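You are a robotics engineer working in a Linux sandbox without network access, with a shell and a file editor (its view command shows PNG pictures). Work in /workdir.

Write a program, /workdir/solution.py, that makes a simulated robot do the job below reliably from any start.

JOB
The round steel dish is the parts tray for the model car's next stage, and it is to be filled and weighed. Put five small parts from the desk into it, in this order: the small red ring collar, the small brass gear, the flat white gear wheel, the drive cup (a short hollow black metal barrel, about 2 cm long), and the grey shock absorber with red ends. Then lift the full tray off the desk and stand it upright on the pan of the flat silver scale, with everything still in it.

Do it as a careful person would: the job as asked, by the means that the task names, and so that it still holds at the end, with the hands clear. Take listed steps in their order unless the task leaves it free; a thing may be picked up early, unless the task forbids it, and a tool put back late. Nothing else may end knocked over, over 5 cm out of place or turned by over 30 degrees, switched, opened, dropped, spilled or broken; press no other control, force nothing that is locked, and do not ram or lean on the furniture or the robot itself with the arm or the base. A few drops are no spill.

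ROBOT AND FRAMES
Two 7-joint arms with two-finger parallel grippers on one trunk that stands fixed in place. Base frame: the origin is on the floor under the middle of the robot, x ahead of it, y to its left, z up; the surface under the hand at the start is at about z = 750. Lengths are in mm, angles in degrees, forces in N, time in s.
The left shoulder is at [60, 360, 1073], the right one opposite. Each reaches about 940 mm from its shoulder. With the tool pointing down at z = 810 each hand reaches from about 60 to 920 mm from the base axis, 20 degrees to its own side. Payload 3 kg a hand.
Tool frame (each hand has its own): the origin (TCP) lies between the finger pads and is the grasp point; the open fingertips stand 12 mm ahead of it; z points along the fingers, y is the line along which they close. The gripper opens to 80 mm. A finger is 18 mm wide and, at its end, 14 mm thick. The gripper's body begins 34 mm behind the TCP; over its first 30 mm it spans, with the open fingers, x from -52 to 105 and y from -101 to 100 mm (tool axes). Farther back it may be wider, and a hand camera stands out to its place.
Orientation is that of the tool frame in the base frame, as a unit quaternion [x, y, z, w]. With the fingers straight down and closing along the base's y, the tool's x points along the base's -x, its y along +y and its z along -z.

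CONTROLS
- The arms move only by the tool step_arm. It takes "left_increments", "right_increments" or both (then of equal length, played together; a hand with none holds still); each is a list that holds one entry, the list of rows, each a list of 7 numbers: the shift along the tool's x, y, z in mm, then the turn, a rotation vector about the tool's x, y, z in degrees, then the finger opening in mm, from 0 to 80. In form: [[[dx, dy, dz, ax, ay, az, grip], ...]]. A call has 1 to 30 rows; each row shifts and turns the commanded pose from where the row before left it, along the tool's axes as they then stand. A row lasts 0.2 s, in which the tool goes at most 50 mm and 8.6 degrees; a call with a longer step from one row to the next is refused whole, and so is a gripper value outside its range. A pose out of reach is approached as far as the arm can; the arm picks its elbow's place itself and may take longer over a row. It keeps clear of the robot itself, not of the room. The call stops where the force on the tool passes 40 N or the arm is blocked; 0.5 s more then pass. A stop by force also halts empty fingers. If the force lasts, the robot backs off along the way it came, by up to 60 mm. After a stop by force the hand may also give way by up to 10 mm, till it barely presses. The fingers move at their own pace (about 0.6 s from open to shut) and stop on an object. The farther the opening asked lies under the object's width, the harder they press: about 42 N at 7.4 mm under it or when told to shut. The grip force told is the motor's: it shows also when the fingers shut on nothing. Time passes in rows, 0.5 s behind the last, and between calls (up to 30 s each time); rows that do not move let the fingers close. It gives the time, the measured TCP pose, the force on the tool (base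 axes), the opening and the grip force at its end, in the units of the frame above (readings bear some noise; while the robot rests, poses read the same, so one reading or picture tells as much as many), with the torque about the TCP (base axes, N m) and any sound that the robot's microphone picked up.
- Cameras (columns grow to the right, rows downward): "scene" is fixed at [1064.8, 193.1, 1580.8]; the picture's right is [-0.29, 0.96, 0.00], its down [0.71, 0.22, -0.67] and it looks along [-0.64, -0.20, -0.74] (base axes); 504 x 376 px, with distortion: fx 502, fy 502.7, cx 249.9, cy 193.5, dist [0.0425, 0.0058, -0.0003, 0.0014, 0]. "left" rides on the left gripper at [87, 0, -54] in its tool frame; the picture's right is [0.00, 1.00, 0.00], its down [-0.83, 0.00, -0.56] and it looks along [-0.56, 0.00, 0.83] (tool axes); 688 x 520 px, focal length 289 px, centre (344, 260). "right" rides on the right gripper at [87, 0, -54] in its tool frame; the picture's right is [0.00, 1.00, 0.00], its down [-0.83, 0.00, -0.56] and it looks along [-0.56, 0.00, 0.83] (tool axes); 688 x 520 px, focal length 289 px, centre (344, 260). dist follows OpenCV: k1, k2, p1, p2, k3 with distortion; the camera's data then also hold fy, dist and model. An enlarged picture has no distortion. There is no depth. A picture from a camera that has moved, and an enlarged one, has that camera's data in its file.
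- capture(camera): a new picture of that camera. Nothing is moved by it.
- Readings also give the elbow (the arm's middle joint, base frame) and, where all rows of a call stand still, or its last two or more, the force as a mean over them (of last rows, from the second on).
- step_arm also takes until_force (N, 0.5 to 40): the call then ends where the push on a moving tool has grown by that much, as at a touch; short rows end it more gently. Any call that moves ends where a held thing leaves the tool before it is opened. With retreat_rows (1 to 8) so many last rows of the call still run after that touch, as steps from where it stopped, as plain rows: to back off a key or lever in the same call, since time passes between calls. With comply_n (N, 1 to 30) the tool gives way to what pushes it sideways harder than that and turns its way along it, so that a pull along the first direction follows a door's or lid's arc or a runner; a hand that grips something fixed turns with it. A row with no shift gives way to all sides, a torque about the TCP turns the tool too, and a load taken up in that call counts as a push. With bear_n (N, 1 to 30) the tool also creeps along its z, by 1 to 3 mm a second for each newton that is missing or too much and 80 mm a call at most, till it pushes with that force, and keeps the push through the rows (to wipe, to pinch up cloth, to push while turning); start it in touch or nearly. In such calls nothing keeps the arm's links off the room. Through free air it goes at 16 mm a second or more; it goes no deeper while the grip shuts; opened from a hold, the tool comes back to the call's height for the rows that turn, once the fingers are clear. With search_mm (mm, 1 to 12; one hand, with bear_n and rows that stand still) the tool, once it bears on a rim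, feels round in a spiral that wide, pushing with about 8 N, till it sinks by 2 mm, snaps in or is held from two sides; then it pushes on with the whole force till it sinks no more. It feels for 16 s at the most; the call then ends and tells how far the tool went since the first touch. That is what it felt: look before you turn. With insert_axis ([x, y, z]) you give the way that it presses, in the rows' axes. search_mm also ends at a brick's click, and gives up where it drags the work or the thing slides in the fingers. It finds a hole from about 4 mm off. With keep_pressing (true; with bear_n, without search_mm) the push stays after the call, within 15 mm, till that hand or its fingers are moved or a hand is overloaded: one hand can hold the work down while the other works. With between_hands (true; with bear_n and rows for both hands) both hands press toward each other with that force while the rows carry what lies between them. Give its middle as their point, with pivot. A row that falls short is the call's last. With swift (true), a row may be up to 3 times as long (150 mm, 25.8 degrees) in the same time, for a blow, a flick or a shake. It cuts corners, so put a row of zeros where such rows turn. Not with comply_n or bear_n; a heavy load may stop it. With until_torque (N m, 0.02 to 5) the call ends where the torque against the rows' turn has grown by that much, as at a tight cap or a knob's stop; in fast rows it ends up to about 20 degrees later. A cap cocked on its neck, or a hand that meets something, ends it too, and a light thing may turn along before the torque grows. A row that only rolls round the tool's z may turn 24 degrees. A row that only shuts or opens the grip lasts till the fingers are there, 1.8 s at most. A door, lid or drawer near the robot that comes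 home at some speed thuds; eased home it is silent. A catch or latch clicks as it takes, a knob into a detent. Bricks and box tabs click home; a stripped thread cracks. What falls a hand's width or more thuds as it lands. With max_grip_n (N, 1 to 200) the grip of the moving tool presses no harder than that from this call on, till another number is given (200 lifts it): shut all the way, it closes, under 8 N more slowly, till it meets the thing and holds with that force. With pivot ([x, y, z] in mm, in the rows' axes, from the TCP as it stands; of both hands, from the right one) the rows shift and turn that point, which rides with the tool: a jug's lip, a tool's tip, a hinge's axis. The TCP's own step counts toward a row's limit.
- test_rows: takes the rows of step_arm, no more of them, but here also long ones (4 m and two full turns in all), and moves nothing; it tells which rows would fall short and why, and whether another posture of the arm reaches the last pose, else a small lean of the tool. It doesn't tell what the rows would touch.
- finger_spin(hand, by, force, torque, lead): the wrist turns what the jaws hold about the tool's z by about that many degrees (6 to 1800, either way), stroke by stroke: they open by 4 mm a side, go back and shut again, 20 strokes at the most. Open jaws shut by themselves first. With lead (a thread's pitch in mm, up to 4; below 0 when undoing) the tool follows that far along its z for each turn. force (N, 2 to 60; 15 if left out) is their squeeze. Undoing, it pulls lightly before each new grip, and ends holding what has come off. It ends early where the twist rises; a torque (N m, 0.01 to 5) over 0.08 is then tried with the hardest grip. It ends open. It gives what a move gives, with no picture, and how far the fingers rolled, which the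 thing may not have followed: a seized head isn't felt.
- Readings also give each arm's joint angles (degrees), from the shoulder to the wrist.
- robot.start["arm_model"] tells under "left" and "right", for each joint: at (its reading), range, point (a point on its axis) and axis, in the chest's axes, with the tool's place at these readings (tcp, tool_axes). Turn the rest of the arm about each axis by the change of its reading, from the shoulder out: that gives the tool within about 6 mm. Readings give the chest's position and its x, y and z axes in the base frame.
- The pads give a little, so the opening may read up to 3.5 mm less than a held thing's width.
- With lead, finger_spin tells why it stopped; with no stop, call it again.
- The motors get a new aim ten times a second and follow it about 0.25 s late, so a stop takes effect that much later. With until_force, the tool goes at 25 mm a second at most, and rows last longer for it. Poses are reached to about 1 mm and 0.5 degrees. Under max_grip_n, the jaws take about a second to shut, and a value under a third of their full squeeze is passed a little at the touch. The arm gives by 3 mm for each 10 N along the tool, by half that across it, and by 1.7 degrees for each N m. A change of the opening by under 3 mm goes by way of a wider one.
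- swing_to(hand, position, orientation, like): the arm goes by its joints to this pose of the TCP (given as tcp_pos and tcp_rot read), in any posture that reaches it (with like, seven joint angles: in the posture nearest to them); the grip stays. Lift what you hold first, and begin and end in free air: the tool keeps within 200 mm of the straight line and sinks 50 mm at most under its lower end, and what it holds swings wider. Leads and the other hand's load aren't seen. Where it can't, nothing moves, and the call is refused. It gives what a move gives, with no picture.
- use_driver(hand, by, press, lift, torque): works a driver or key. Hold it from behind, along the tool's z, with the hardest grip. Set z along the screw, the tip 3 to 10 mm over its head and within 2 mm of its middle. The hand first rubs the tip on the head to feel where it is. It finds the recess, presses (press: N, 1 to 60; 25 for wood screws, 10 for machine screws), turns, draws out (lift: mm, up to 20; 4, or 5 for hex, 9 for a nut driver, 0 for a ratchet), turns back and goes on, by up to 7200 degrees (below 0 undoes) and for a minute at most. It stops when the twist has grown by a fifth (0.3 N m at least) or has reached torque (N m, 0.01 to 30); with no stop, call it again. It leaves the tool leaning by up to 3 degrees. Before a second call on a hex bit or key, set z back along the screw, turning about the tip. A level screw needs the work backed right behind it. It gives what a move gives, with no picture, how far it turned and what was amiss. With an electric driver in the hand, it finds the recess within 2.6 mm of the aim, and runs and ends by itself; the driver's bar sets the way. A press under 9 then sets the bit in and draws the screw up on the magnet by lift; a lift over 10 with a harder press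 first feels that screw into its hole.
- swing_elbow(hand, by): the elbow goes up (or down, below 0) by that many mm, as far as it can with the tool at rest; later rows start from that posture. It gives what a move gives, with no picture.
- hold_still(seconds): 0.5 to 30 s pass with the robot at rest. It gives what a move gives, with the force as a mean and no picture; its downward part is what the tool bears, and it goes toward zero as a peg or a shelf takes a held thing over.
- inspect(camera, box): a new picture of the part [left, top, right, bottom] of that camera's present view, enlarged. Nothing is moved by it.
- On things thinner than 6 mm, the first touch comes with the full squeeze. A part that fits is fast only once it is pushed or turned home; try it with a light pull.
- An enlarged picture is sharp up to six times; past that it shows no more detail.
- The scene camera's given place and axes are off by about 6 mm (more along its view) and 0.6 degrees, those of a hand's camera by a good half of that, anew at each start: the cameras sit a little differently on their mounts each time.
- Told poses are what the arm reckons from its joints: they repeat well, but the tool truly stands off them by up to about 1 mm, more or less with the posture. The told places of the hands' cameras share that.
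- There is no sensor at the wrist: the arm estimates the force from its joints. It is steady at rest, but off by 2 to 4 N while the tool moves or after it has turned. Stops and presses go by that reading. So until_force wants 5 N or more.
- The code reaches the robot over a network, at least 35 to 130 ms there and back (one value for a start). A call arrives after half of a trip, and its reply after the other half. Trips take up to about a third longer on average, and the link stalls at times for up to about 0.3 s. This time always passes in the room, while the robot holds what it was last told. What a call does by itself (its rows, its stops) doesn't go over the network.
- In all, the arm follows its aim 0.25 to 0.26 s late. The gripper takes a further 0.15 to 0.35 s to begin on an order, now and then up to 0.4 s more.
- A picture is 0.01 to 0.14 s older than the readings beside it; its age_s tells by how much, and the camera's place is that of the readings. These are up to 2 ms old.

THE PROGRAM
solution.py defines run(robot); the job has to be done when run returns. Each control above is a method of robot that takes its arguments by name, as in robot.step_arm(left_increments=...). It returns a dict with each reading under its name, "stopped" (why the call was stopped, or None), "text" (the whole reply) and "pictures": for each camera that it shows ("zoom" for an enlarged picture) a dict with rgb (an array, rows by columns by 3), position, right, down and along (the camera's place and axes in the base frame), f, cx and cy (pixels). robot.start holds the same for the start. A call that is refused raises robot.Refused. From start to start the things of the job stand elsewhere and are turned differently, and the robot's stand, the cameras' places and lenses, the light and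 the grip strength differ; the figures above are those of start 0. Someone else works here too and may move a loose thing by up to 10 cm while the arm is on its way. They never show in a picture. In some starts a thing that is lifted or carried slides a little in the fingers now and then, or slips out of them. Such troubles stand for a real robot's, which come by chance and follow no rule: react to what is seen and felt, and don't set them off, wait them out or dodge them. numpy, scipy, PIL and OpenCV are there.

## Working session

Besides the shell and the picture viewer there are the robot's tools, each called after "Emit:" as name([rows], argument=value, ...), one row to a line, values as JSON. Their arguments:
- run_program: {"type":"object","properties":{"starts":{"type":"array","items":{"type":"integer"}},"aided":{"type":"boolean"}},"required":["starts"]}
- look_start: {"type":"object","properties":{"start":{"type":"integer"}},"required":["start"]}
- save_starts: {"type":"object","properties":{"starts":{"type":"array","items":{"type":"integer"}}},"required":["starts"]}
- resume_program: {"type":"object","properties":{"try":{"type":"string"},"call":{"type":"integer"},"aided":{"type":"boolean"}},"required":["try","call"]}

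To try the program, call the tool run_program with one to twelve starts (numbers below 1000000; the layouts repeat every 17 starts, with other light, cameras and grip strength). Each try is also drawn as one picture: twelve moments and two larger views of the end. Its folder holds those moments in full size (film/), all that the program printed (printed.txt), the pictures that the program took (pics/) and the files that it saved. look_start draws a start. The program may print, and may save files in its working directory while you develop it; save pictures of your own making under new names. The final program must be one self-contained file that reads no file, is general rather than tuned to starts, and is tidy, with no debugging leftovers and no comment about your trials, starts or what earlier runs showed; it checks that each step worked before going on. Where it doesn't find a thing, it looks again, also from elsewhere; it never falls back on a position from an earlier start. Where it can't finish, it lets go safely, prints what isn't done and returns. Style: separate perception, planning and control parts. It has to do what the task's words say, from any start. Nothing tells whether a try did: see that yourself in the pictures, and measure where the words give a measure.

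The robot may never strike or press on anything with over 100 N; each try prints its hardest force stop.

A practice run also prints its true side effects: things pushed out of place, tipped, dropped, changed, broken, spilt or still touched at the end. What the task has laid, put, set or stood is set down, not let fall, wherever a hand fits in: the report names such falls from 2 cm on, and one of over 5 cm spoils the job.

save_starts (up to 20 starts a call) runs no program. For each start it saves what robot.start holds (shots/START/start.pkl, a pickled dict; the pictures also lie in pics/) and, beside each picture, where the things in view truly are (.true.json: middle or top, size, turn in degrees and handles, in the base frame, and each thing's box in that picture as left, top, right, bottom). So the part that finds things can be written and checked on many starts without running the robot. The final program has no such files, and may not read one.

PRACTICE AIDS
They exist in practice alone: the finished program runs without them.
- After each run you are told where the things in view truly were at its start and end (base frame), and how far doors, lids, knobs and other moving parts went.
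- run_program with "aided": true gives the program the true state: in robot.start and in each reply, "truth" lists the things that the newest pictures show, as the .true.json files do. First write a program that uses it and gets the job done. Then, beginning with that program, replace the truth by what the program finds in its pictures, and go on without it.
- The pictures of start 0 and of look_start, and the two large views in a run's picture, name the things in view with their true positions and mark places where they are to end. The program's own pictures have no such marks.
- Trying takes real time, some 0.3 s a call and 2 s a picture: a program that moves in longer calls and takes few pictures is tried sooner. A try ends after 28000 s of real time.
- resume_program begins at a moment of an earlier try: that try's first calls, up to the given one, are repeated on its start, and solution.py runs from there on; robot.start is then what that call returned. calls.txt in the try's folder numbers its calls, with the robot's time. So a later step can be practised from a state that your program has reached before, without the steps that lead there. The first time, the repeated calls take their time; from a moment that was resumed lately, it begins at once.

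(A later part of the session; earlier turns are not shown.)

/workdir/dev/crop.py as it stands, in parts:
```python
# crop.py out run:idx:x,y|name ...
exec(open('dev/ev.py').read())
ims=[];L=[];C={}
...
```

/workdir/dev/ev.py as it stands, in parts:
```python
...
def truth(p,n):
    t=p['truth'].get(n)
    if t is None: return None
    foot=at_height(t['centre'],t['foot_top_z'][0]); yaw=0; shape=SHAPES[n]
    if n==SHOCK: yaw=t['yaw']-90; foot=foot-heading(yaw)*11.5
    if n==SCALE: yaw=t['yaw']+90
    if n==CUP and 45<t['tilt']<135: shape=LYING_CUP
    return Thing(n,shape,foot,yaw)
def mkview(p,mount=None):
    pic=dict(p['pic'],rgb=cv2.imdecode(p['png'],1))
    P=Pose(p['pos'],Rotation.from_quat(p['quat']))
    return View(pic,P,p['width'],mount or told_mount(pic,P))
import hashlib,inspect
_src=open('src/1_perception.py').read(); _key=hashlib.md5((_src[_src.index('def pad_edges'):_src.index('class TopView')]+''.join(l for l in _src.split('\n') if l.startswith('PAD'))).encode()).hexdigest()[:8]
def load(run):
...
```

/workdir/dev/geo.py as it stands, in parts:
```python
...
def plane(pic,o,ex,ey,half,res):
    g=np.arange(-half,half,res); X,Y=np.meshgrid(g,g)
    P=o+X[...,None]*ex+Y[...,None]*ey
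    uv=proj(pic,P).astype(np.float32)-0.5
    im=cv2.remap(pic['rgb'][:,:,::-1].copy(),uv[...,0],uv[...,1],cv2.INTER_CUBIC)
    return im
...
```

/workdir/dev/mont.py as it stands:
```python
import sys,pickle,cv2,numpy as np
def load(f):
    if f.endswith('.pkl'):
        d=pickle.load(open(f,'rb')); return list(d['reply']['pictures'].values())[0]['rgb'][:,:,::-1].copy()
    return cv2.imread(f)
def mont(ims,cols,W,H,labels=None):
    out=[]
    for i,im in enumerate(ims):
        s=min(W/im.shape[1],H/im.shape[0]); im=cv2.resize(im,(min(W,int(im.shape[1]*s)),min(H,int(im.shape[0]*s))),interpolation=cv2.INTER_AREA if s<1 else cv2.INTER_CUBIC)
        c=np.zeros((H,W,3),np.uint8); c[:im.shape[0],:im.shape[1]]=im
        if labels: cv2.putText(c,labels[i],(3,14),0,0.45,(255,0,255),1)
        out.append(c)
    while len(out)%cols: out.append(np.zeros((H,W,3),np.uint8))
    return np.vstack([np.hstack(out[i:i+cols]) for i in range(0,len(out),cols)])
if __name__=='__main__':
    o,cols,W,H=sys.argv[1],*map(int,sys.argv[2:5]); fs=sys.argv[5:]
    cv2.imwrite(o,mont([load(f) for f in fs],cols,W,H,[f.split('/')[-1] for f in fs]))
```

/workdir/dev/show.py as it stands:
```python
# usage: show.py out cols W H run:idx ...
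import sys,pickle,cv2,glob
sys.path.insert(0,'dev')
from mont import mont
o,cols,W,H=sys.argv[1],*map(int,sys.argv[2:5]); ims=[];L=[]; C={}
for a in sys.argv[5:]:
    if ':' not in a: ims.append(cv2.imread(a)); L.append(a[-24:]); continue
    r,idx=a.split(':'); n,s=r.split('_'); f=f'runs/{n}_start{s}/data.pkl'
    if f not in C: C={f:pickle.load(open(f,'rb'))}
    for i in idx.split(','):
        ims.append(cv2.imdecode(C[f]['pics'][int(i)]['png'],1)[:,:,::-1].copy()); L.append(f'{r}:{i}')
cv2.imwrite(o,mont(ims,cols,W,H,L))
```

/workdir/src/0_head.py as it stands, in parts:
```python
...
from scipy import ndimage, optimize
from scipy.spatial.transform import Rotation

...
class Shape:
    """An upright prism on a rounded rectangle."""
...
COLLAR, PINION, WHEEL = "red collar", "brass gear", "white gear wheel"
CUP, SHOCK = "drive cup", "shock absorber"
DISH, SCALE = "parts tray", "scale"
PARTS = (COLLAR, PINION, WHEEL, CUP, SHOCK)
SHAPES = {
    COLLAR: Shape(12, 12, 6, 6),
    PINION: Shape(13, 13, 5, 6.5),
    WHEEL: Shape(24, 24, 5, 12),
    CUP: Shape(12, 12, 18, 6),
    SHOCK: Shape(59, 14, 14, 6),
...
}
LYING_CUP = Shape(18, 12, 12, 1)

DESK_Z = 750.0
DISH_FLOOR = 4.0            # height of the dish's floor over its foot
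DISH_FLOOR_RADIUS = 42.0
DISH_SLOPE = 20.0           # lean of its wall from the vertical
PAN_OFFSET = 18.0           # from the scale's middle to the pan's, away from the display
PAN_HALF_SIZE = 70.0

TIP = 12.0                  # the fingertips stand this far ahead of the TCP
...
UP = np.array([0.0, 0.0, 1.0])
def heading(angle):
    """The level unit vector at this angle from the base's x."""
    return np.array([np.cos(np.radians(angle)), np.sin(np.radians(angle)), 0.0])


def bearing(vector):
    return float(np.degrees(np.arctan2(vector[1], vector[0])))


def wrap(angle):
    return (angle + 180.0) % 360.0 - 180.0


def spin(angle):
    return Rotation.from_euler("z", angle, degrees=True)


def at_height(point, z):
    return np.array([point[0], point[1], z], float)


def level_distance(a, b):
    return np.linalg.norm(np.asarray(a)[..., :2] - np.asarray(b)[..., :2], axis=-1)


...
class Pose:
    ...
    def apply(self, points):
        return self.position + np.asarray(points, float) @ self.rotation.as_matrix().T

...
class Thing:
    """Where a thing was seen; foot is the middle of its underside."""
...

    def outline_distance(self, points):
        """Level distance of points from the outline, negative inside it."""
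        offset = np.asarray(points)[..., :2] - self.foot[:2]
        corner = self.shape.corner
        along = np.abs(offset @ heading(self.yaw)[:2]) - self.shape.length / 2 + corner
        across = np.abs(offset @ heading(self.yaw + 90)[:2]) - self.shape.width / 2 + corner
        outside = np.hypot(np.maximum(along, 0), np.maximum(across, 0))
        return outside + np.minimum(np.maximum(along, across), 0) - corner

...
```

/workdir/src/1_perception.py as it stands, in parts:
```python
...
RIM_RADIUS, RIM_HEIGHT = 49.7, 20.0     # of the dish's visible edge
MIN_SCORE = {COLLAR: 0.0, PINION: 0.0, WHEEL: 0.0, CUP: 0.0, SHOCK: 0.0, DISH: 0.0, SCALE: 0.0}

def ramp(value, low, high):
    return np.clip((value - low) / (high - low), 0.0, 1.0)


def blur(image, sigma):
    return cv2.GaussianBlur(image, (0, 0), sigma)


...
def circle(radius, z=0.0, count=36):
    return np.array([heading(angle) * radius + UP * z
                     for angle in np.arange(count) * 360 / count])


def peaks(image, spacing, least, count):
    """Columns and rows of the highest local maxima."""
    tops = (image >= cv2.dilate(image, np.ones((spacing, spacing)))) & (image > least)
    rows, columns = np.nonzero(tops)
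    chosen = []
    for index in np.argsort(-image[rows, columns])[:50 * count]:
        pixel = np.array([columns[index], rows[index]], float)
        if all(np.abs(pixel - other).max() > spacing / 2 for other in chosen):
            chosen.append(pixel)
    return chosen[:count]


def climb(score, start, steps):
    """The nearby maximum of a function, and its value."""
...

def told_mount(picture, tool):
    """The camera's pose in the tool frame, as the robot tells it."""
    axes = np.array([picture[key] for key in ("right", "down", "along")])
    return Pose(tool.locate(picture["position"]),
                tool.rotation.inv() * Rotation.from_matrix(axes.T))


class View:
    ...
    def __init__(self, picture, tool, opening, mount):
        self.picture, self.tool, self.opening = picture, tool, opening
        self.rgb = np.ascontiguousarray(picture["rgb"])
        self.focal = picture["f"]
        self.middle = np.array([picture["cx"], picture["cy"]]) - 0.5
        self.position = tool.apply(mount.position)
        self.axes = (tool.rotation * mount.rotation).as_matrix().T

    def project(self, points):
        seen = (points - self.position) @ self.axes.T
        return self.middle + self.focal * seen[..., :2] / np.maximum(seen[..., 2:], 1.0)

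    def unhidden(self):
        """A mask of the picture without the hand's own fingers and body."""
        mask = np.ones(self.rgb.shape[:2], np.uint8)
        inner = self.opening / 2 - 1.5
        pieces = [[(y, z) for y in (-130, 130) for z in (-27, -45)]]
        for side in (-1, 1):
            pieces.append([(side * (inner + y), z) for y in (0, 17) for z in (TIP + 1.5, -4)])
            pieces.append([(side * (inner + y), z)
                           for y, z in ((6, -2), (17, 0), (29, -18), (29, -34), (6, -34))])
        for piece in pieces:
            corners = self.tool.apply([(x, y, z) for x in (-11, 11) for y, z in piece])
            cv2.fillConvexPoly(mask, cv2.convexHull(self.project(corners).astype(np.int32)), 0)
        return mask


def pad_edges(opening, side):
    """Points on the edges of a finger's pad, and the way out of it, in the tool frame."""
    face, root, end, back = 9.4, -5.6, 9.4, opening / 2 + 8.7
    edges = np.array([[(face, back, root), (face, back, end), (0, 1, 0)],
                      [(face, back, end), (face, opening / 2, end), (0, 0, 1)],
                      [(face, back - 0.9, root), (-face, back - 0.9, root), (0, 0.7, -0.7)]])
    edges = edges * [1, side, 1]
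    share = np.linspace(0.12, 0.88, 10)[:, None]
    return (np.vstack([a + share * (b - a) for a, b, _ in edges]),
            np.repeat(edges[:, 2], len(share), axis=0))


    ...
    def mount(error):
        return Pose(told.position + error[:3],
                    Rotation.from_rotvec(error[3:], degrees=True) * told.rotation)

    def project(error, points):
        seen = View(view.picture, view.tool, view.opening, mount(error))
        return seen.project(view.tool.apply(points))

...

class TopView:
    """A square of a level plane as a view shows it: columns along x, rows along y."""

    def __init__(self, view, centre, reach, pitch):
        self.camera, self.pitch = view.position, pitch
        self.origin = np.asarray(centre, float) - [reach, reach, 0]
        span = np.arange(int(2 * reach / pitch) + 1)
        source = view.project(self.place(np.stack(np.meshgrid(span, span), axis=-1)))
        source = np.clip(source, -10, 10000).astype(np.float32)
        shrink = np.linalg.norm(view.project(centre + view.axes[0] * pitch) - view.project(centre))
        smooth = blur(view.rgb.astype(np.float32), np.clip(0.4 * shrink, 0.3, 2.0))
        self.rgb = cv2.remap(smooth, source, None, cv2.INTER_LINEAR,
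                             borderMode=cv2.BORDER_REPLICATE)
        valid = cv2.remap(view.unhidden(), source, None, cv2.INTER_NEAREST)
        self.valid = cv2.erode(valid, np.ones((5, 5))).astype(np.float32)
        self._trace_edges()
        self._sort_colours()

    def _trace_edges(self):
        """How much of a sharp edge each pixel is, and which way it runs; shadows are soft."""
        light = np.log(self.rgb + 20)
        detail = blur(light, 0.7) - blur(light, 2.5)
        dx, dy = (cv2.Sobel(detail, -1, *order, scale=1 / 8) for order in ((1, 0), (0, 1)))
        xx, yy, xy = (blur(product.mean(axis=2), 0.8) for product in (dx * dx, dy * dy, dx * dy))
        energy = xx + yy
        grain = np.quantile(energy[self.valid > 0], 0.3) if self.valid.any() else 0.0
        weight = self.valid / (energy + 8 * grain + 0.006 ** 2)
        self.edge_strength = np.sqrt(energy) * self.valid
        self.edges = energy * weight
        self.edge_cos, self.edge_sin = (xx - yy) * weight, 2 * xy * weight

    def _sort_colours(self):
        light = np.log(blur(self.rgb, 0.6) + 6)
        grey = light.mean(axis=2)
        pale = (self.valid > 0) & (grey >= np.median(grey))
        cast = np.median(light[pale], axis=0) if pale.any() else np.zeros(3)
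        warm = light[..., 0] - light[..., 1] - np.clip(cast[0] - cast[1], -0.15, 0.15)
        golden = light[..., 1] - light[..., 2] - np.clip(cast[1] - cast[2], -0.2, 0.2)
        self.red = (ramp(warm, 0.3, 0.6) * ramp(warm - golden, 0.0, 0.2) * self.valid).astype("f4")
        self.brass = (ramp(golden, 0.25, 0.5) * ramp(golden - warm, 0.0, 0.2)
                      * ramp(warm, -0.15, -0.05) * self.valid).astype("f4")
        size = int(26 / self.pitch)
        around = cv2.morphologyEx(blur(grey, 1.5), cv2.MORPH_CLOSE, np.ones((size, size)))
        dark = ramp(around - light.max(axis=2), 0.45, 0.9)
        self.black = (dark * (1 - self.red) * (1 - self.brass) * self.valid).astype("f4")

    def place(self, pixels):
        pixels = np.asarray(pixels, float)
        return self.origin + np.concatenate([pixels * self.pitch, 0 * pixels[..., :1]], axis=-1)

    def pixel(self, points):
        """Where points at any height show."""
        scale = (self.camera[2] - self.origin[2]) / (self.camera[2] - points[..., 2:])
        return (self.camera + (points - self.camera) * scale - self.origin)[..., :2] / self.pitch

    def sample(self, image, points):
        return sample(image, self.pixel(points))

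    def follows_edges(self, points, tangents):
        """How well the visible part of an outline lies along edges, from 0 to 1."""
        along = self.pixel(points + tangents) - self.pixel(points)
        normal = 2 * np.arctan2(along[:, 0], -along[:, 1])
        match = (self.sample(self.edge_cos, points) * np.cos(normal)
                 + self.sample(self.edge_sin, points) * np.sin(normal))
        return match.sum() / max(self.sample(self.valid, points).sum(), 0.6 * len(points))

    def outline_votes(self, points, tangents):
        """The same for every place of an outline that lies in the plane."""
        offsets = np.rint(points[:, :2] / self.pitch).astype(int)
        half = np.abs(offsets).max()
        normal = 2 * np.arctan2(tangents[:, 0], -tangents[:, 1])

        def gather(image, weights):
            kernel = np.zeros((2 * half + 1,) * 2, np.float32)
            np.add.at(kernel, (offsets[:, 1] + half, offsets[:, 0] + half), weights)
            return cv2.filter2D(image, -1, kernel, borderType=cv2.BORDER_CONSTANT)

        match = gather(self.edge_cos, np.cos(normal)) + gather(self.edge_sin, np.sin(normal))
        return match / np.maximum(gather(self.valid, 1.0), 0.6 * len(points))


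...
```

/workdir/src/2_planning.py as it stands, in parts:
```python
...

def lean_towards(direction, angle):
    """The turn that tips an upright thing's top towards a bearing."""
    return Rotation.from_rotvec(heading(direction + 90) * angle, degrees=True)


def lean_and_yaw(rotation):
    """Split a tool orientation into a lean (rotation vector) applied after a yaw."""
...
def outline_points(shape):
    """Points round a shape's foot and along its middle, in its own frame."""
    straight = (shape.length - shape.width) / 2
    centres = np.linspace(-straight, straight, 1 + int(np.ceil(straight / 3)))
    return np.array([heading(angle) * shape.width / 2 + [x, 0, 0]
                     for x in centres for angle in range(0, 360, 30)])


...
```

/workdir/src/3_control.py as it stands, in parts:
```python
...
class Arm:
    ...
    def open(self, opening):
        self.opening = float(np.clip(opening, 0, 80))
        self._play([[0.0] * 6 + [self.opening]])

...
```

```bash
cd /workdir && python3 - <<'EOF'
s=open('src/0_head.py').read()
s=s.replace("from scipy.spatial.transform import Rotation","from scipy.spatial import KDTree\nfrom scipy.spatial.transform import Rotation")
s=s.replace('''LYING_CUP = Shape(18, 12, 12, 1)
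''','''LYING_CUP = Shape(18, 12, 12, 1)
BUTTON = Shape(18, 18, 21, 9)
''')
s=s.replace('''PAN_OFFSET = 18.0           # from the scale's middle to the pan's, away from the display
PAN_HALF_SIZE = 70.0
''','''PAN_PLACE = (18.0, 0.0, 18.0)       # in the scale's frame, whose x points away from the display
PAN_HALF_SIZE = 70.0
DISPLAY_PLACE = (-86.0, 0.0, 0.0)
BUTTON_PLACE = (-86.0, -55.0, 0.0)
''')
s=s.replace('''    def outline_distance(self, points):''','''    def place(self, points):
        """Points of the thing's own frame in the base frame."""
        return Pose(self.foot, self.tilt * spin(self.yaw)).apply(points)

    def outline_distance(self, points):''')
s=s.replace('''def at_height(point, z):''','''def lean_towards(direction, angle):
    """The turn that tips an upright thing's top towards a bearing."""
    return Rotation.from_rotvec(heading(direction + 90) * angle, degrees=True)


def at_height(point, z):''',1)
s=s.rstrip('\n')+'''


def is_over_dish(place, dish):
    return dish is not None and level_distance(place, dish.foot) < DISH_FLOOR_RADIUS + 3


def support_height(place, dish, scale):
    """The height of whatever a small part stands on at a place."""
    if is_over_dish(place, dish):
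        return dish.foot[2] + DISH_FLOOR
    if scale is not None and scale.outline_distance(place) < 0:
        return DESK_Z + scale.shape.height
    return DESK_Z


def resting_dish(place, scale):
    """The dish at rest over a place: on the desk, on the scale, or across the scale's edge."""
    gap = np.inf if scale is None else scale.outline_distance(place)
    if not 0 < gap < DISH_FLOOR_RADIUS:
        return Thing(DISH, SHAPES[DISH], at_height(place, support_height(place, None, scale)))
    downhill = bearing(scale.outline_distance(np.asarray(place)[:2] + np.eye(2)) - gap)
    slope = np.arctan2(scale.shape.height, gap + DISH_FLOOR_RADIUS)
    return Thing(DISH, SHAPES[DISH], at_height(place, DESK_Z + DISH_FLOOR_RADIUS * np.sin(slope)),
                 tilt=lean_towards(downhill, np.degrees(slope)))


'''
open('src/0_head.py','w').write(s)

s=open('src/1_perception.py').read()
s=s.replace("MIN_SCORE = {COLLAR: 0.0, PINION: 0.0, WHEEL: 0.0, CUP: 0.0, SHOCK: 0.0, DISH: 0.0, SCALE: 0.0}",
"MIN_SCORE = {COLLAR: 0.5, PINION: 0.4, WHEEL: 0.52, CUP: 0.45, SHOCK: 0.45, DISH: 0.4, SCALE: 0.5}")
s=s.replace('''def told_mount(''','''def best_match(matches):
    """The best of the matches that are good enough, or None."""
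    good = [match for match in matches if match and match.score > MIN_SCORE[match.name]]
    return max(good, key=lambda match: match.score, default=None)


def told_mount(''')
a=s.index('    def unhidden(self):'); b=s.index('def pad_edges')
s=s[:a]+'''    def pixel_size(self, point):
        """How many millimetres a pixel spans at a point."""
        return max((point - self.position) @ self.axes[2], 1.0) / self.focal

    def hide(self, corners):
        """Leave out of account what a convex body with these corners covers."""
        cv2.fillConvexPoly(self.unhidden, cv2.convexHull(self.project(corners).astype("i4")), 0)

    def _hide_hand(self):
        inner = self.opening / 2 - 1.5
        pieces = [[(y, z) for y in (-130, 130) for z in (-27, -45)]]
        for side in (-1, 1):
            pieces.append([(side * (inner + y), z) for y in (0, 17) for z in (TIP, -6)])
            pieces.append([(side * (inner + y), z)
                           for y, z in ((6, -2), (17, 0), (29, -18), (29, -34), (6, -34))])
        for piece in pieces:
            self.hide(self.tool.apply([(x, y, z) for x in (-11, 11) for y, z in piece]))


'''+s[b:]
s=s.replace('''        self.axes = (tool.rotation * mount.rotation).as_matrix().T
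''','''        self.axes = (tool.rotation * mount.rotation).as_matrix().T
        self.unhidden = np.ones(self.rgb.shape[:2], np.uint8)
        self._hide_hand()
''')
a=s.index('class TopView')
s=s[:a]+'''class TopView:
    """A square of a level plane as a view shows it: columns along x, rows along y."""

    def __init__(self, view, centre, reach, pitch):
        self.camera, self.pitch = view.position, pitch
        self.origin = np.asarray(centre, float) - [reach, reach, 0]
        span = np.arange(int(2 * reach / pitch) + 1)
        source = view.project(self.place(np.stack(np.meshgrid(span, span), axis=-1)))
        source = np.clip(source, -10, 10000).astype("f4")
        smooth = blur(view.rgb.astype("f4"), np.clip(0.4 * pitch / view.pixel_size(centre), 0.3, 2))
        self.rgb = cv2.remap(smooth, source, None, cv2.INTER_LINEAR,
                             borderMode=cv2.BORDER_REPLICATE)
        valid = cv2.remap(view.unhidden, source, None, cv2.INTER_NEAREST)
        self.valid = cv2.erode(valid, np.ones((5, 5))).astype("f4")
        self._trace_edges()
        self._sort_colours()

    def _trace_edges(self):
        """How much of a sharp edge each pixel is, and which way it runs; shadows are soft."""
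        light = np.log(self.rgb + 20)
        detail = blur(light, 0.7) - blur(light, 2.5)
        dx, dy = (cv2.Sobel(detail, -1, *order, scale=1 / 8) for order in ((1, 0), (0, 1)))
        xx, yy, xy = (blur(product.mean(axis=2), 0.8) for product in (dx * dx, dy * dy, dx * dy))
        energy = xx + yy
        grain = np.quantile(energy[self.valid > 0], 0.3) if self.valid.any() else 0.0
        weight = self.valid / (energy + 8 * grain + 0.006 ** 2)
        self.edge_strength = np.sqrt(energy) * self.valid
        self.edges = energy * weight
        self.edge_cos, self.edge_sin = (xx - yy) * weight, 2 * xy * weight

    def _sort_colours(self):
        """How red, brass, blue and black each pixel is, whatever the camera's colour cast."""
        light = np.log(blur(self.rgb, 0.6) + 6)
        grey = light.mean(axis=2)
        pale = (self.valid > 0) & (grey >= np.median(grey))
        cast = np.median(light[pale], axis=0) if pale.any() else np.zeros(3, "f4")
        warm = light[..., 0] - light[..., 1] - float(np.clip(cast[0] - cast[1], -0.15, 0.15))
        golden = light[..., 1] - light[..., 2] - float(np.clip(cast[1] - cast[2], -0.2, 0.2))
        self.red = ramp(warm, 0.3, 0.6) * ramp(warm - golden, 0.0, 0.2) * self.valid
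        self.brass = (ramp(golden, 0.25, 0.5) * ramp(golden - warm, 0.0, 0.2)
                      * ramp(warm, -0.15, -0.05) * self.valid)
        self.blue = ramp(-warm - golden, 0.4, 0.7) * self.valid
        size = int(26 / self.pitch)
        around = cv2.morphologyEx(blur(grey, 1.5), cv2.MORPH_CLOSE, np.ones((size, size)))
        dark = ramp(around - light.max(axis=2), 0.45, 0.9)
        self.black = dark * (1 - self.red) * (1 - self.brass) * self.valid

    def place(self, pixels, height=0.0):
        """The points of the plane that lie under what the pixels show at a height over it."""
        pixels = np.asarray(pixels, float)
        points = self.origin + np.concatenate([pixels * self.pitch, 0 * pixels[..., :1]], axis=-1)
        share = height / (self.camera[2] - self.origin[2])
        return points + (self.camera - points) * [share, share, 0]

    def pixel(self, points):
        """Where points at any height show."""
        scale = (self.camera[2] - self.origin[2]) / (self.camera[2] - points[..., 2:])
        return (self.camera + (points - self.camera) * scale - self.origin)[..., :2] / self.pitch

    def sample(self, image, points):
        return sample(image, self.pixel(points))

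    def erase_colours(self, corners):
        hull = cv2.convexHull(np.rint(self.pixel(corners)).astype("i4"))
        for colour in (self.red, self.brass, self.black):
            cv2.fillConvexPoly(colour, hull, 0)

    def follows_edges(self, points, tangents, least_seen):
        """How well the visible part of an outline lies along edges, from 0 to 1."""
        along = self.pixel(points + tangents) - self.pixel(points)
        normal = 2 * np.arctan2(along[:, 0], -along[:, 1])
        match = (self.sample(self.edge_cos, points) * np.cos(normal)
                 + self.sample(self.edge_sin, points) * np.sin(normal))
        return match.sum() / max(self.sample(self.valid, points).sum(), least_seen * len(points))

    def outline_votes(self, points, tangents, least_seen):
        """The same for every place of an outline that lies in the plane."""
        offsets = np.rint(points[:, :2] / self.pitch).astype(int)
        half = np.abs(offsets).max()
        normal = 2 * np.arctan2(tangents[:, 0], -tangents[:, 1])

        def gather(image, weights):
            kernel = np.zeros((2 * half + 1,) * 2, "f4")
            np.add.at(kernel, (offsets[:, 1] + half, offsets[:, 0] + half), weights)
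            return cv2.filter2D(image, -1, kernel, borderType=cv2.BORDER_CONSTANT)

        match = gather(self.edge_cos, np.cos(normal)) + gather(self.edge_sin, np.sin(normal))
        return match / np.maximum(gather(self.valid, 1.0), least_seen * len(points))


def find_dish(view, centre, reach, scale):
    """The dish within reach of a place, found by its rim, or None."""
    rim, tangents = circle(RIM_RADIUS, RIM_HEIGHT, 120), spin(90).apply(circle(1.0, 0, 120))

    def rate(top, place):
        dish = resting_dish(place, scale)
        return top.follows_edges(dish.place(rim), dish.tilt.apply(tangents), 0.6)

    def refine(place):
        middle = resting_dish(place, scale).foot + UP * RIM_HEIGHT
        top = TopView(view, middle, 70, np.clip(view.pixel_size(middle), 0.5, 1.2))
        place, score = climb(lambda x: rate(top, x), place[:2], [1.0, 1.0])
        return replace(resting_dish(place, scale), score=score)

    places, matches = square_grid(centre, reach, 2.5), []
    for level in sorted({support_height(place, None, scale) for place in places[::37]}):
        top = TopView(view, at_height(centre, level + RIM_HEIGHT), reach + 55, 1.2)
        matches += [refine(top.place(pixel))
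                    for pixel in peaks(top.outline_votes(rim, tangents, 0.6), 15, 0.15, 2)]
    if scale and not any(match.score > 0.65 for match in matches):
        gaps = scale.outline_distance(places)
        leaning = sorted(places[(gaps > 0) & (gaps < DISH_FLOOR_RADIUS)],
                         key=lambda place: rate(top, place))
        matches += map(refine, leaning[-3:])
    return best_match(matches)


def scale_outline():
    """Points and tangents on the edges of the scale's top, its display and its button."""
    points, tangents = [], []
    for middle, half_length, half_width, corner, step in (
            ((0, 0, 0), 109.5, 84.5, 16, 4), (DISPLAY_PLACE, 13, 29, 1, 3)):
        for angle in range(0, 360, 90):
            depth, half = (half_length, half_width)[::1 if angle % 180 == 0 else -1]
            for offset in np.arange(corner - half, half - corner, step):
                points.append(middle + heading(angle) * depth + heading(angle + 90) * offset)
                tangents.append(heading(angle + 90))
    points.extend(circle(8.5, 1.5, 48) + BUTTON_PLACE)
    tangents.extend(spin(90).apply(circle(1.0, 0.0, 48)))
    return np.array(points), np.array(tangents)


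def find_scale(view, centre, reach, yaws=range(0, 360, 4)):
    """The scale within reach of a place, found by its edges, or None."""
    points, tangents = scale_outline()
    level = DESK_Z + SHAPES[SCALE].height
    coarse = TopView(view, at_height(centre, level), reach + 140, 2.5)

    def rate(top, x):
        return top.follows_edges(spin(x[2]).apply(points) + at_height(x, level),
                                 spin(x[2]).apply(tangents), 0.5)

    def guess(yaw):
        votes = coarse.outline_votes(spin(yaw).apply(points), spin(yaw).apply(tangents), 0.5)
        _, score, _, pixel = cv2.minMaxLoc(votes)
        return score, (*coarse.place(pixel)[:2], yaw)

    matches = []
    for _, x in sorted(map(guess, yaws))[-4:]:
        for top in (coarse, TopView(view, at_height(x, level), 150, 1.5)):
            x, score = climb(lambda x: rate(top, x), x, [top.pitch] * 3)
        matches.append(Thing(SCALE, SHAPES[SCALE], at_height(x, DESK_Z), wrap(x[2]), score))
    return best_match(matches)


def fit_silhouette(top, colour, foot, solid):
    """The place near foot where a convex solid best fills a patch of colour, and how well."""
    half = int(45 / top.pitch)
    corners = top.pixel(foot + solid)
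    middle = corners.mean(axis=0)
    filled = np.zeros((2 * half + 1,) * 2, np.uint8)
    hull = cv2.convexHull(np.rint((corners - middle + half) * 16).astype("i4"))
    cv2.fillConvexPoly(filled, hull, 1, shift=4)
    away = cv2.distanceTransform(1 - filled, cv2.DIST_L2, 5) * top.pitch
    inside, around, nearby = (np.argwhere(mask)[:, ::-1] - half + middle for mask in (
        away == 0, (away > 0.6) & (away < 3), (away > 3) & (away < 14)))
    if not len(nearby):
        return foot, 0.0
    shift, score = climb(lambda x: sample(colour, inside + x).mean()
                         - sample(colour, around + x).mean(), [0, 0], [2, 2])

    # A patch that goes on beyond the silhouette, or sits on a blue case, is some other thing.
    patch = cv2.getRectSubPix(colour, filled.shape, tuple(middle + shift))
    labels, _ = ndimage.label(blur(patch, 1.5 / top.pitch) > 0.6)
    spill = np.isin(labels, labels[(filled > 0) & (labels > 0)])[away > 3].sum() / len(inside)
    hidden = 1 - sample(top.valid, around + shift).mean()
    doubt = 0.5 * ramp(spill, 0.2, 0.8) + 3 * sample(top.blue, nearby + shift).mean() + hidden
    return top.place(top.pixel(foot + solid.mean(axis=0)) + shift, solid[:, 2].mean()), score - doubt


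def match_barrel(top, name, colour):
    """Matches for a small round part of one colour; the cup may also lie on its side."""
    shape = SHAPES[name]
    radius = shape.width / 2
    upright = np.vstack([circle(radius), circle(radius, shape.height)])
    postures = [(shape, 0.0, upright)]
    if name == CUP:
        lying = upright[:, ::-1] + [-shape.height / 2, 0, radius]
        postures += [(LYING_CUP, yaw, spin(yaw).apply(lying)) for yaw in range(0, 180, 15)]
    blobs = blur(colour, 3.5 / top.pitch) - blur(colour, 10 / top.pitch)
    matches = []
    for pixel in peaks(blobs, int(12 / top.pitch), 0.15, 6):
        for posture, yaw, solid in postures:
            foot, score = fit_silhouette(top, colour, top.place(pixel, posture.height / 2), solid)
            matches.append(Thing(name, posture, foot, yaw, score - 0.04 * (posture is LYING_CUP)))
            if score < 0.2 and posture is shape:
                break
    return matches


def match_wheel(top):
    """Matches for the white wheel: a plain disc between a toothed rim and a hole."""
    height = SHAPES[WHEEL].height
    teeth, hole = circle(11.0, height), circle(2.4, height, 12)
    disc = np.vstack([circle(radius, height, 18) for radius in (5.5, 7.5)])
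    coloured = np.maximum.reduce([top.red, top.brass, top.blue, top.black])
    busy = blur(np.log(top.edge_strength + 0.004), 0.7 / top.pitch) - np.log(0.004)

    def rate(place):
        foot = at_height(place, top.origin[2])
        plain = top.sample(busy, foot + disc).mean()
        rim, eye = (np.tanh(top.sample(busy, foot + ring) - plain).mean() for ring in (teeth, hole))
        return (min(rim, eye + 0.1) + rim) / 2 - top.sample(coloured, foot + disc).mean()

    def ring_mean(radius):
        half = int(14 / top.pitch)
        kernel = np.zeros((2 * half + 1,) * 2, "f4")
        cv2.circle(kernel, (half, half), round(radius / top.pitch), 1.0, 2)
        return cv2.filter2D(top.edges, -1, kernel / kernel.sum())

    votes = np.minimum(ring_mean(11.3), ring_mean(2.5)) - ring_mean(6.7)
    fits = [climb(rate, top.place(pixel, height)[:2], [0.7, 0.7])
            for pixel in peaks(votes, int(12 / top.pitch), 0.1, 6)]
    return [Thing(WHEEL, SHAPES[WHEEL], at_height(x, top.origin[2]), 0.0, score)
            for x, score in fits]


def match_shock(top):
    """Matches for the shock absorber: a spring between red ends and black eyes."""
    def patch(along, across):
        return np.array([(x, y, 7.0) for x in along for y in across])

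    coils = ramp(top.edge_strength, 0.01, 0.06)
    marks = [(top.red, patch((17, 19, 21), (-5.5, -3, 0, 3, 5.5))),
             (top.red, patch((-20, -19), (-5, -2, 2, 5))),
             (top.black, patch((-28, -24.5), (-2, 0, 2))),
             (top.black, patch((24.5, 27.5), (-2, 0, 2))),
             (coils * (1 - top.red), patch(range(-12, 11, 2), (-5, -2, 2, 5)))]
    beside = patch(range(-20, 21, 4), (-9.5, 9.5))

    def rate(x):
        pose = Pose(at_height(x, top.origin[2]), spin(x[2]))
        means = [top.sample(image, pose.apply(points)).mean() for image, points in marks]
        return (np.prod(np.add(means, 0.01)) ** (1 / len(marks)) * (0.8 + 0.4 * min(*means, 0.5))
                - 0.15 * top.sample(coils, pose.apply(beside)).mean())

    matches = []
    for pixel in peaks(blur(top.red, 2.5 / top.pitch), int(10 / top.pitch), 0.3, 8):
        cap = top.place(pixel, 7.0)
        guesses = [(*(cap - heading(yaw) * 19)[:2], yaw) for yaw in range(0, 360, 6)]
        x, score = climb(rate, max(guesses, key=rate), [1.5, 1.5, 3])
        matches.append(Thing(SHOCK, SHAPES[SHOCK], at_height(x, top.origin[2]), wrap(x[2]), score))
    return matches


def match_parts(view, centre, reach):
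    """Matches for all parts within reach of a place that stand at that place's height."""
    top = TopView(view, centre, reach, 0.5)
    shocks, wheels = match_shock(top), match_wheel(top)
    shock = best_match(shocks)
    if shock:
        top.erase_colours(shock.place(np.vstack([
            circle(radius, along)[:, ::-1] + UP * 7
            for radius, along in ((4, -31), (8.5, -23), (8.5, 24), (4, 31))])))
    return (shocks + wheels + match_barrel(top, COLLAR, top.red)
            + match_barrel(top, PINION, top.brass) + match_barrel(top, CUP, top.black))


def find_parts(view, centre, reach, dish, scale):
    """The parts within reach of a place, on the desk, in the dish or on the scale."""
    supports = {}
    for place in square_grid(centre, reach, 10):
        supports.setdefault(support_height(place, dish, scale), []).append(place)
    matches = []
    for level, places in supports.items():
        low, high = np.min(places, axis=0), np.max(places, axis=0)
        middle, half = at_height((low + high) / 2, level), max(high - low) / 2 + 15
        matches += [match for match in match_parts(view, middle, half)
                    if support_height(match.foot, dish, scale) == level]
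    best = (best_match(match for match in matches if match.name == name) for name in PARTS)
    return [part for part in best if part]


def find_clutter(view, centre, reach):
    """The places within reach of a place that do not look like bare desk."""
    top = TopView(view, at_height(centre, DESK_Z), reach, 1.0)
    taken = np.maximum.reduce([top.edge_strength / 0.06, top.red, top.brass, top.blue, top.black])
    taken = blur(np.float32(taken > 0.5), 1.2)[::3, ::3] > 0.3
    return top.place(np.argwhere(taken)[:, ::-1] * 3)


'''
s=s.replace('''def peaks(''','''def square_grid(centre, reach, step):
    span = np.arange(-reach, reach + step / 2, step)
    return centre + np.stack(np.meshgrid(span, span, [0.0]), axis=-1).reshape(-1, 3)


def peaks(''')
open('src/1_perception.py','w').write(s)
EOF
cat > dev/e2.py <<'EOF'
exec(open('dev/ev.py').read())
from collections import defaultdict
which=sys.argv[1]; S=defaultdict(list); F=defaultdict(list); t0=time.time(); nc=0
ALLM=[]; _bm=best_match
def best_match(ms):
    ms=list(ms); ALLM.append(ms); return _bm(ms)
for run in sys.argv[2:]:
    d=load(run)
    for nm,i,a in d['calls']:
        if nm!='find_'+which or i<0: continue
        p=d['pics'][i]; v=mkview(p,d['M'][p['side']]); c,reach=a[0],a[1]
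        far=v.position[2]>1000; dish,scale=truth(p,DISH),truth(p,SCALE); ALLM.clear()
        if which=='parts':
            if not far: reach=min(reach,70)
            find_parts(v,c,reach,dish,scale); res=sum(ALLM[-5:],[])
        elif which=='dish': find_dish(v,c,reach,scale); res=ALLM[-1]
        else:
            if far and p['width']<70: continue
            if not far: v.hide(dish.place(np.vstack([circle(56,23),circle(48,-4)])))
            find_scale(v,c,reach if far else 110,*([] if far else [range(-40,41,4)])); res=ALLM[-1]
        nc+=1
        for n in (PARTS if which=='parts' else [DISH if which=='dish' else SCALE]):
            t=truth(p,n); mine=[r for r in res if r.name==n]; tag=f"{run.split('/')[-1].replace('start','')}:{i}"
            tol=(8 if far else 5) if which=='parts' else 10
            hit=[r for r in mine if t is not None and level_distance(r.foot,t.foot)<tol]
            if t is not None and np.abs(t.foot-c)[:2].max()<reach-(0 if which!='parts' else 25 if n==SHOCK else 10) and (which!='parts' or abs(t.foot[2]-support_height(t.foot,dish,scale))<6):
                kind='far' if far else 'desk' if t.foot[2]<752 else 'raised'
                pts=v.project(t.foot+spin(t.yaw).apply(outline_points(t.shape))+UP*t.shape.height*.7)
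                vis=ndimage.map_coordinates(v.unhidden,pts.T[::-1],order=0).mean()
                if vis>(0.99 if which=='parts' else .5 if which=='dish' else .3):
                    b=max(hit,key=lambda r:r.score) if hit else None
                    e=v.tool.rotation.inv().apply(at_height(b.foot-t.foot,0))[:2] if b else [np.nan]*2
                    S[n,kind].append((b.score if b else -1,*e,wrap(2*(b.yaw-t.yaw))/2 if b and n in (SHOCK,SCALE) else 0,tag+('L' if b and b.shape!=t.shape else '')))
            for r in mine:
                if r not in hit and not (hit and level_distance(r.foot,t.foot)<20 and r.score<max(h.score for h in hit)):
                    near=[m[:9] for m in SHAPES if truth(p,m) is not None and truth(p,m).outline_distance(r.foot)<5]
                    F[n].append((r.score,tag+':%d,%d,%d'%tuple(r.foot),near[:1]))
for k in sorted(S):
    a=np.array([x[:4] for x in S[k]]); o=np.argsort(a[:,0])
    print(k[0][:9],k[1],len(a),'med %.2f'%np.median(a[:,0]),'sd',np.sqrt(np.nanmean(a[:,1:]**2,0)),'max',np.nanmax(np.abs(a[:,1:]),0),'low',*[f'{a[j,0]:.2f} {S[k][j][4]}' for j in o[:3]],*[x[4] for x in S[k] if x[4][-1]=='L'][:4])
for n in F:
    out={}
    for s,t,w in sorted(F[n],key=lambda x:-x[0]): out.setdefault(t.rsplit(':',1)[0],f'{s:.2f} {t} {"".join(w)} |')
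    print('FALSE',n,*list(out.values())[:4])
print((time.time()-t0)/nc,'s per call')
EOF
(python3 dev/e2.py dish runs/005* ; python3 dev/e2.py scale runs/005*) & python3 dev/e2.py parts runs/005* > /tmp/p.txt; wait; cat /tmp/p.txt
```

```text
parts tra desk 75 med 0.79 sd [1.2 0.7 0. ] max [3.  1.9 0. ] low 0.61 005_3:31 0.62 005_15:15 0.62 005_15:18
parts tra far 12 med 0.76 sd [2.3 1.9 0. ] max [5.6 3.6 0. ] low 0.55 005_15:0 0.65 005_15:5 0.66 005_16:0
parts tra raised 6 med 0.71 sd [0.9 0.7 0. ] max [1.3 1.2 0. ] low 0.64 005_3:36 0.67 005_15:29 0.69 005_7:29
FALSE parts tray 0.61 005_16:5:808,-535,750  | 0.54 005_15:5:904,-540,750  | 0.54 005_5:5:858,-492,750  | 0.45 005_16:0:944,492,750  |
0.4468774616077382 s per call
scale desk 6 med 0.75 sd [0.9 0.8 0.5] max [1.5 1.3 1. ] low 0.65 005_5:27 0.75 005_3:34 0.75 005_11:27
scale far 6 med 0.70 sd [1.6 1.2 0.3] max [2.5 2.2 0.6] low 0.63 005_15:5 0.65 005_5:5 0.66 005_3:5
FALSE scale 0.63 005_16:0:498,692,750  | 0.54 005_15:5:969,-515,750  | 0.40 005_16:5:882,-443,750  | 0.26 005_3:5:1109,-66,750  |
2.2486519813537598 s per call
brass gea desk 6 med 0.82 sd [0.6 0.3 0. ] max [0.9 0.5 0. ] low 0.81 005_16:13 0.81 005_7:13 0.82 005_15:13
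brass gea far 9 med 0.73 sd [1.  0.8 0. ] max [1.7 1.6 0. ] low 0.50 005_5:1 0.53 005_7:2 0.65 005_16:1
brass gea raised 38 med 0.78 sd [0.7 0.6 0. ] max [1.6 1.7 0. ] low 0.64 005_15:21 0.65 005_3:15 0.68 005_11:15
drive cup desk 8 med 0.94 sd [0.5 0.4 0. ] max [1.1 0.8 0. ] low 0.78 005_5:19 0.89 005_3:19 0.91 005_15:19
drive cup far 7 med 0.92 sd [1.1 1.  0. ] max [2.7 1.7 0. ] low 0.83 005_5:7 0.84 005_7:7 0.90 005_3:1
drive cup raised 27 med 0.78 sd [1.1 0.6 0. ] max [2.1 1.2 0. ] low 0.57 005_5:25 0.63 005_5:24 0.65 005_5:29
red colla desk 6 med 0.91 sd [0.3 0.4 0. ] max [0.5 0.7 0. ] low 0.87 005_5:10 0.89 005_15:10 0.90 005_16:10
red colla far 11 med 0.80 sd [0.6 1.2 0. ] max [1.  2.4 0. ] low 0.70 005_5:2 0.71 005_7:1 0.75 005_16:2
red colla raised 45 med 0.86 sd [0.6 0.6 0. ] max [1.5 1.5 0. ] low 0.81 005_3:26 0.81 005_3:12 0.82 005_5:21
shock abs desk 9 med 0.90 sd [2.4 0.7 1.3] max [3.9 1.2 1.8] low 0.72 005_3:24 0.74 005_7:22 0.82 005_15:22
shock abs far 8 med 0.90 sd [2.  1.5 1.1] max [4.2 3.5 1.9] low 0.67 005_3:9 0.78 005_16:1 0.84 005_5:7
shock abs raised 20 med 0.95 sd [1.3 0.8 1.2] max [2.3 1.7 2.4] low 0.89 005_3:26 0.90 005_7:24 0.91 005_15:29
white gea desk 6 med 0.89 sd [0.5 0.4 0. ] max [1.  0.6 0. ] low 0.75 005_15:16 0.80 005_16:16 0.87 005_5:16
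white gea far 11 med 0.80 sd [1.7 1.2 0. ] max [3.1 1.9 0. ] low 0.56 005_7:7 0.65 005_5:1 0.76 005_15:7
white gea raised 32 med 0.96 sd [0.6 0.6 0. ] max [1.3 1.2 0. ] low 0.87 005_15:24 0.89 005_15:21 0.91 005_7:24
FALSE white gear wheel 0.50 005_7:8:864,-485,750  | 0.45 005_11:7:494,63,750  | 0.45 005_11:6:492,-426,750  | 0.44 005_16:25:628,-22,754 parts tra |
FALSE shock absorber 0.49 005_11:25:747,43,754 white gea | 0.41 005_7:24:636,139,754 white gea | 0.41 005_7:25:637,141,754 white gea | 0.36 005_15:24:761,-21,754 drive cup |
FALSE red collar 0.31 005_11:21:689,54,750 shock abs | 0.31 005_11:12:690,54,750 shock abs | 0.27 005_11:15:688,53,750 shock abs | 0.21 005_11:18:689,56,750 shock abs |
FALSE brass gear 0.19 005_16:4:787,314,750  | 0.18 005_16:3:787,314,750  | 0.18 005_11:4:890,362,750  | 0.18 005_5:4:837,362,750  |
FALSE drive cup 0.53 005_3:9:688,-177,768 scale | 0.53 005_7:8:844,-457,750  | 0.52 005_15:8:691,-275,768 scale | 0.51 005_3:7:687,-176,768 scale |
0.695176774455655 s per call
```

```bash
cd /workdir && python3 dev/show.py view/a5.png 2 688 520 005_16:0,5
```

```text
(no output)
```

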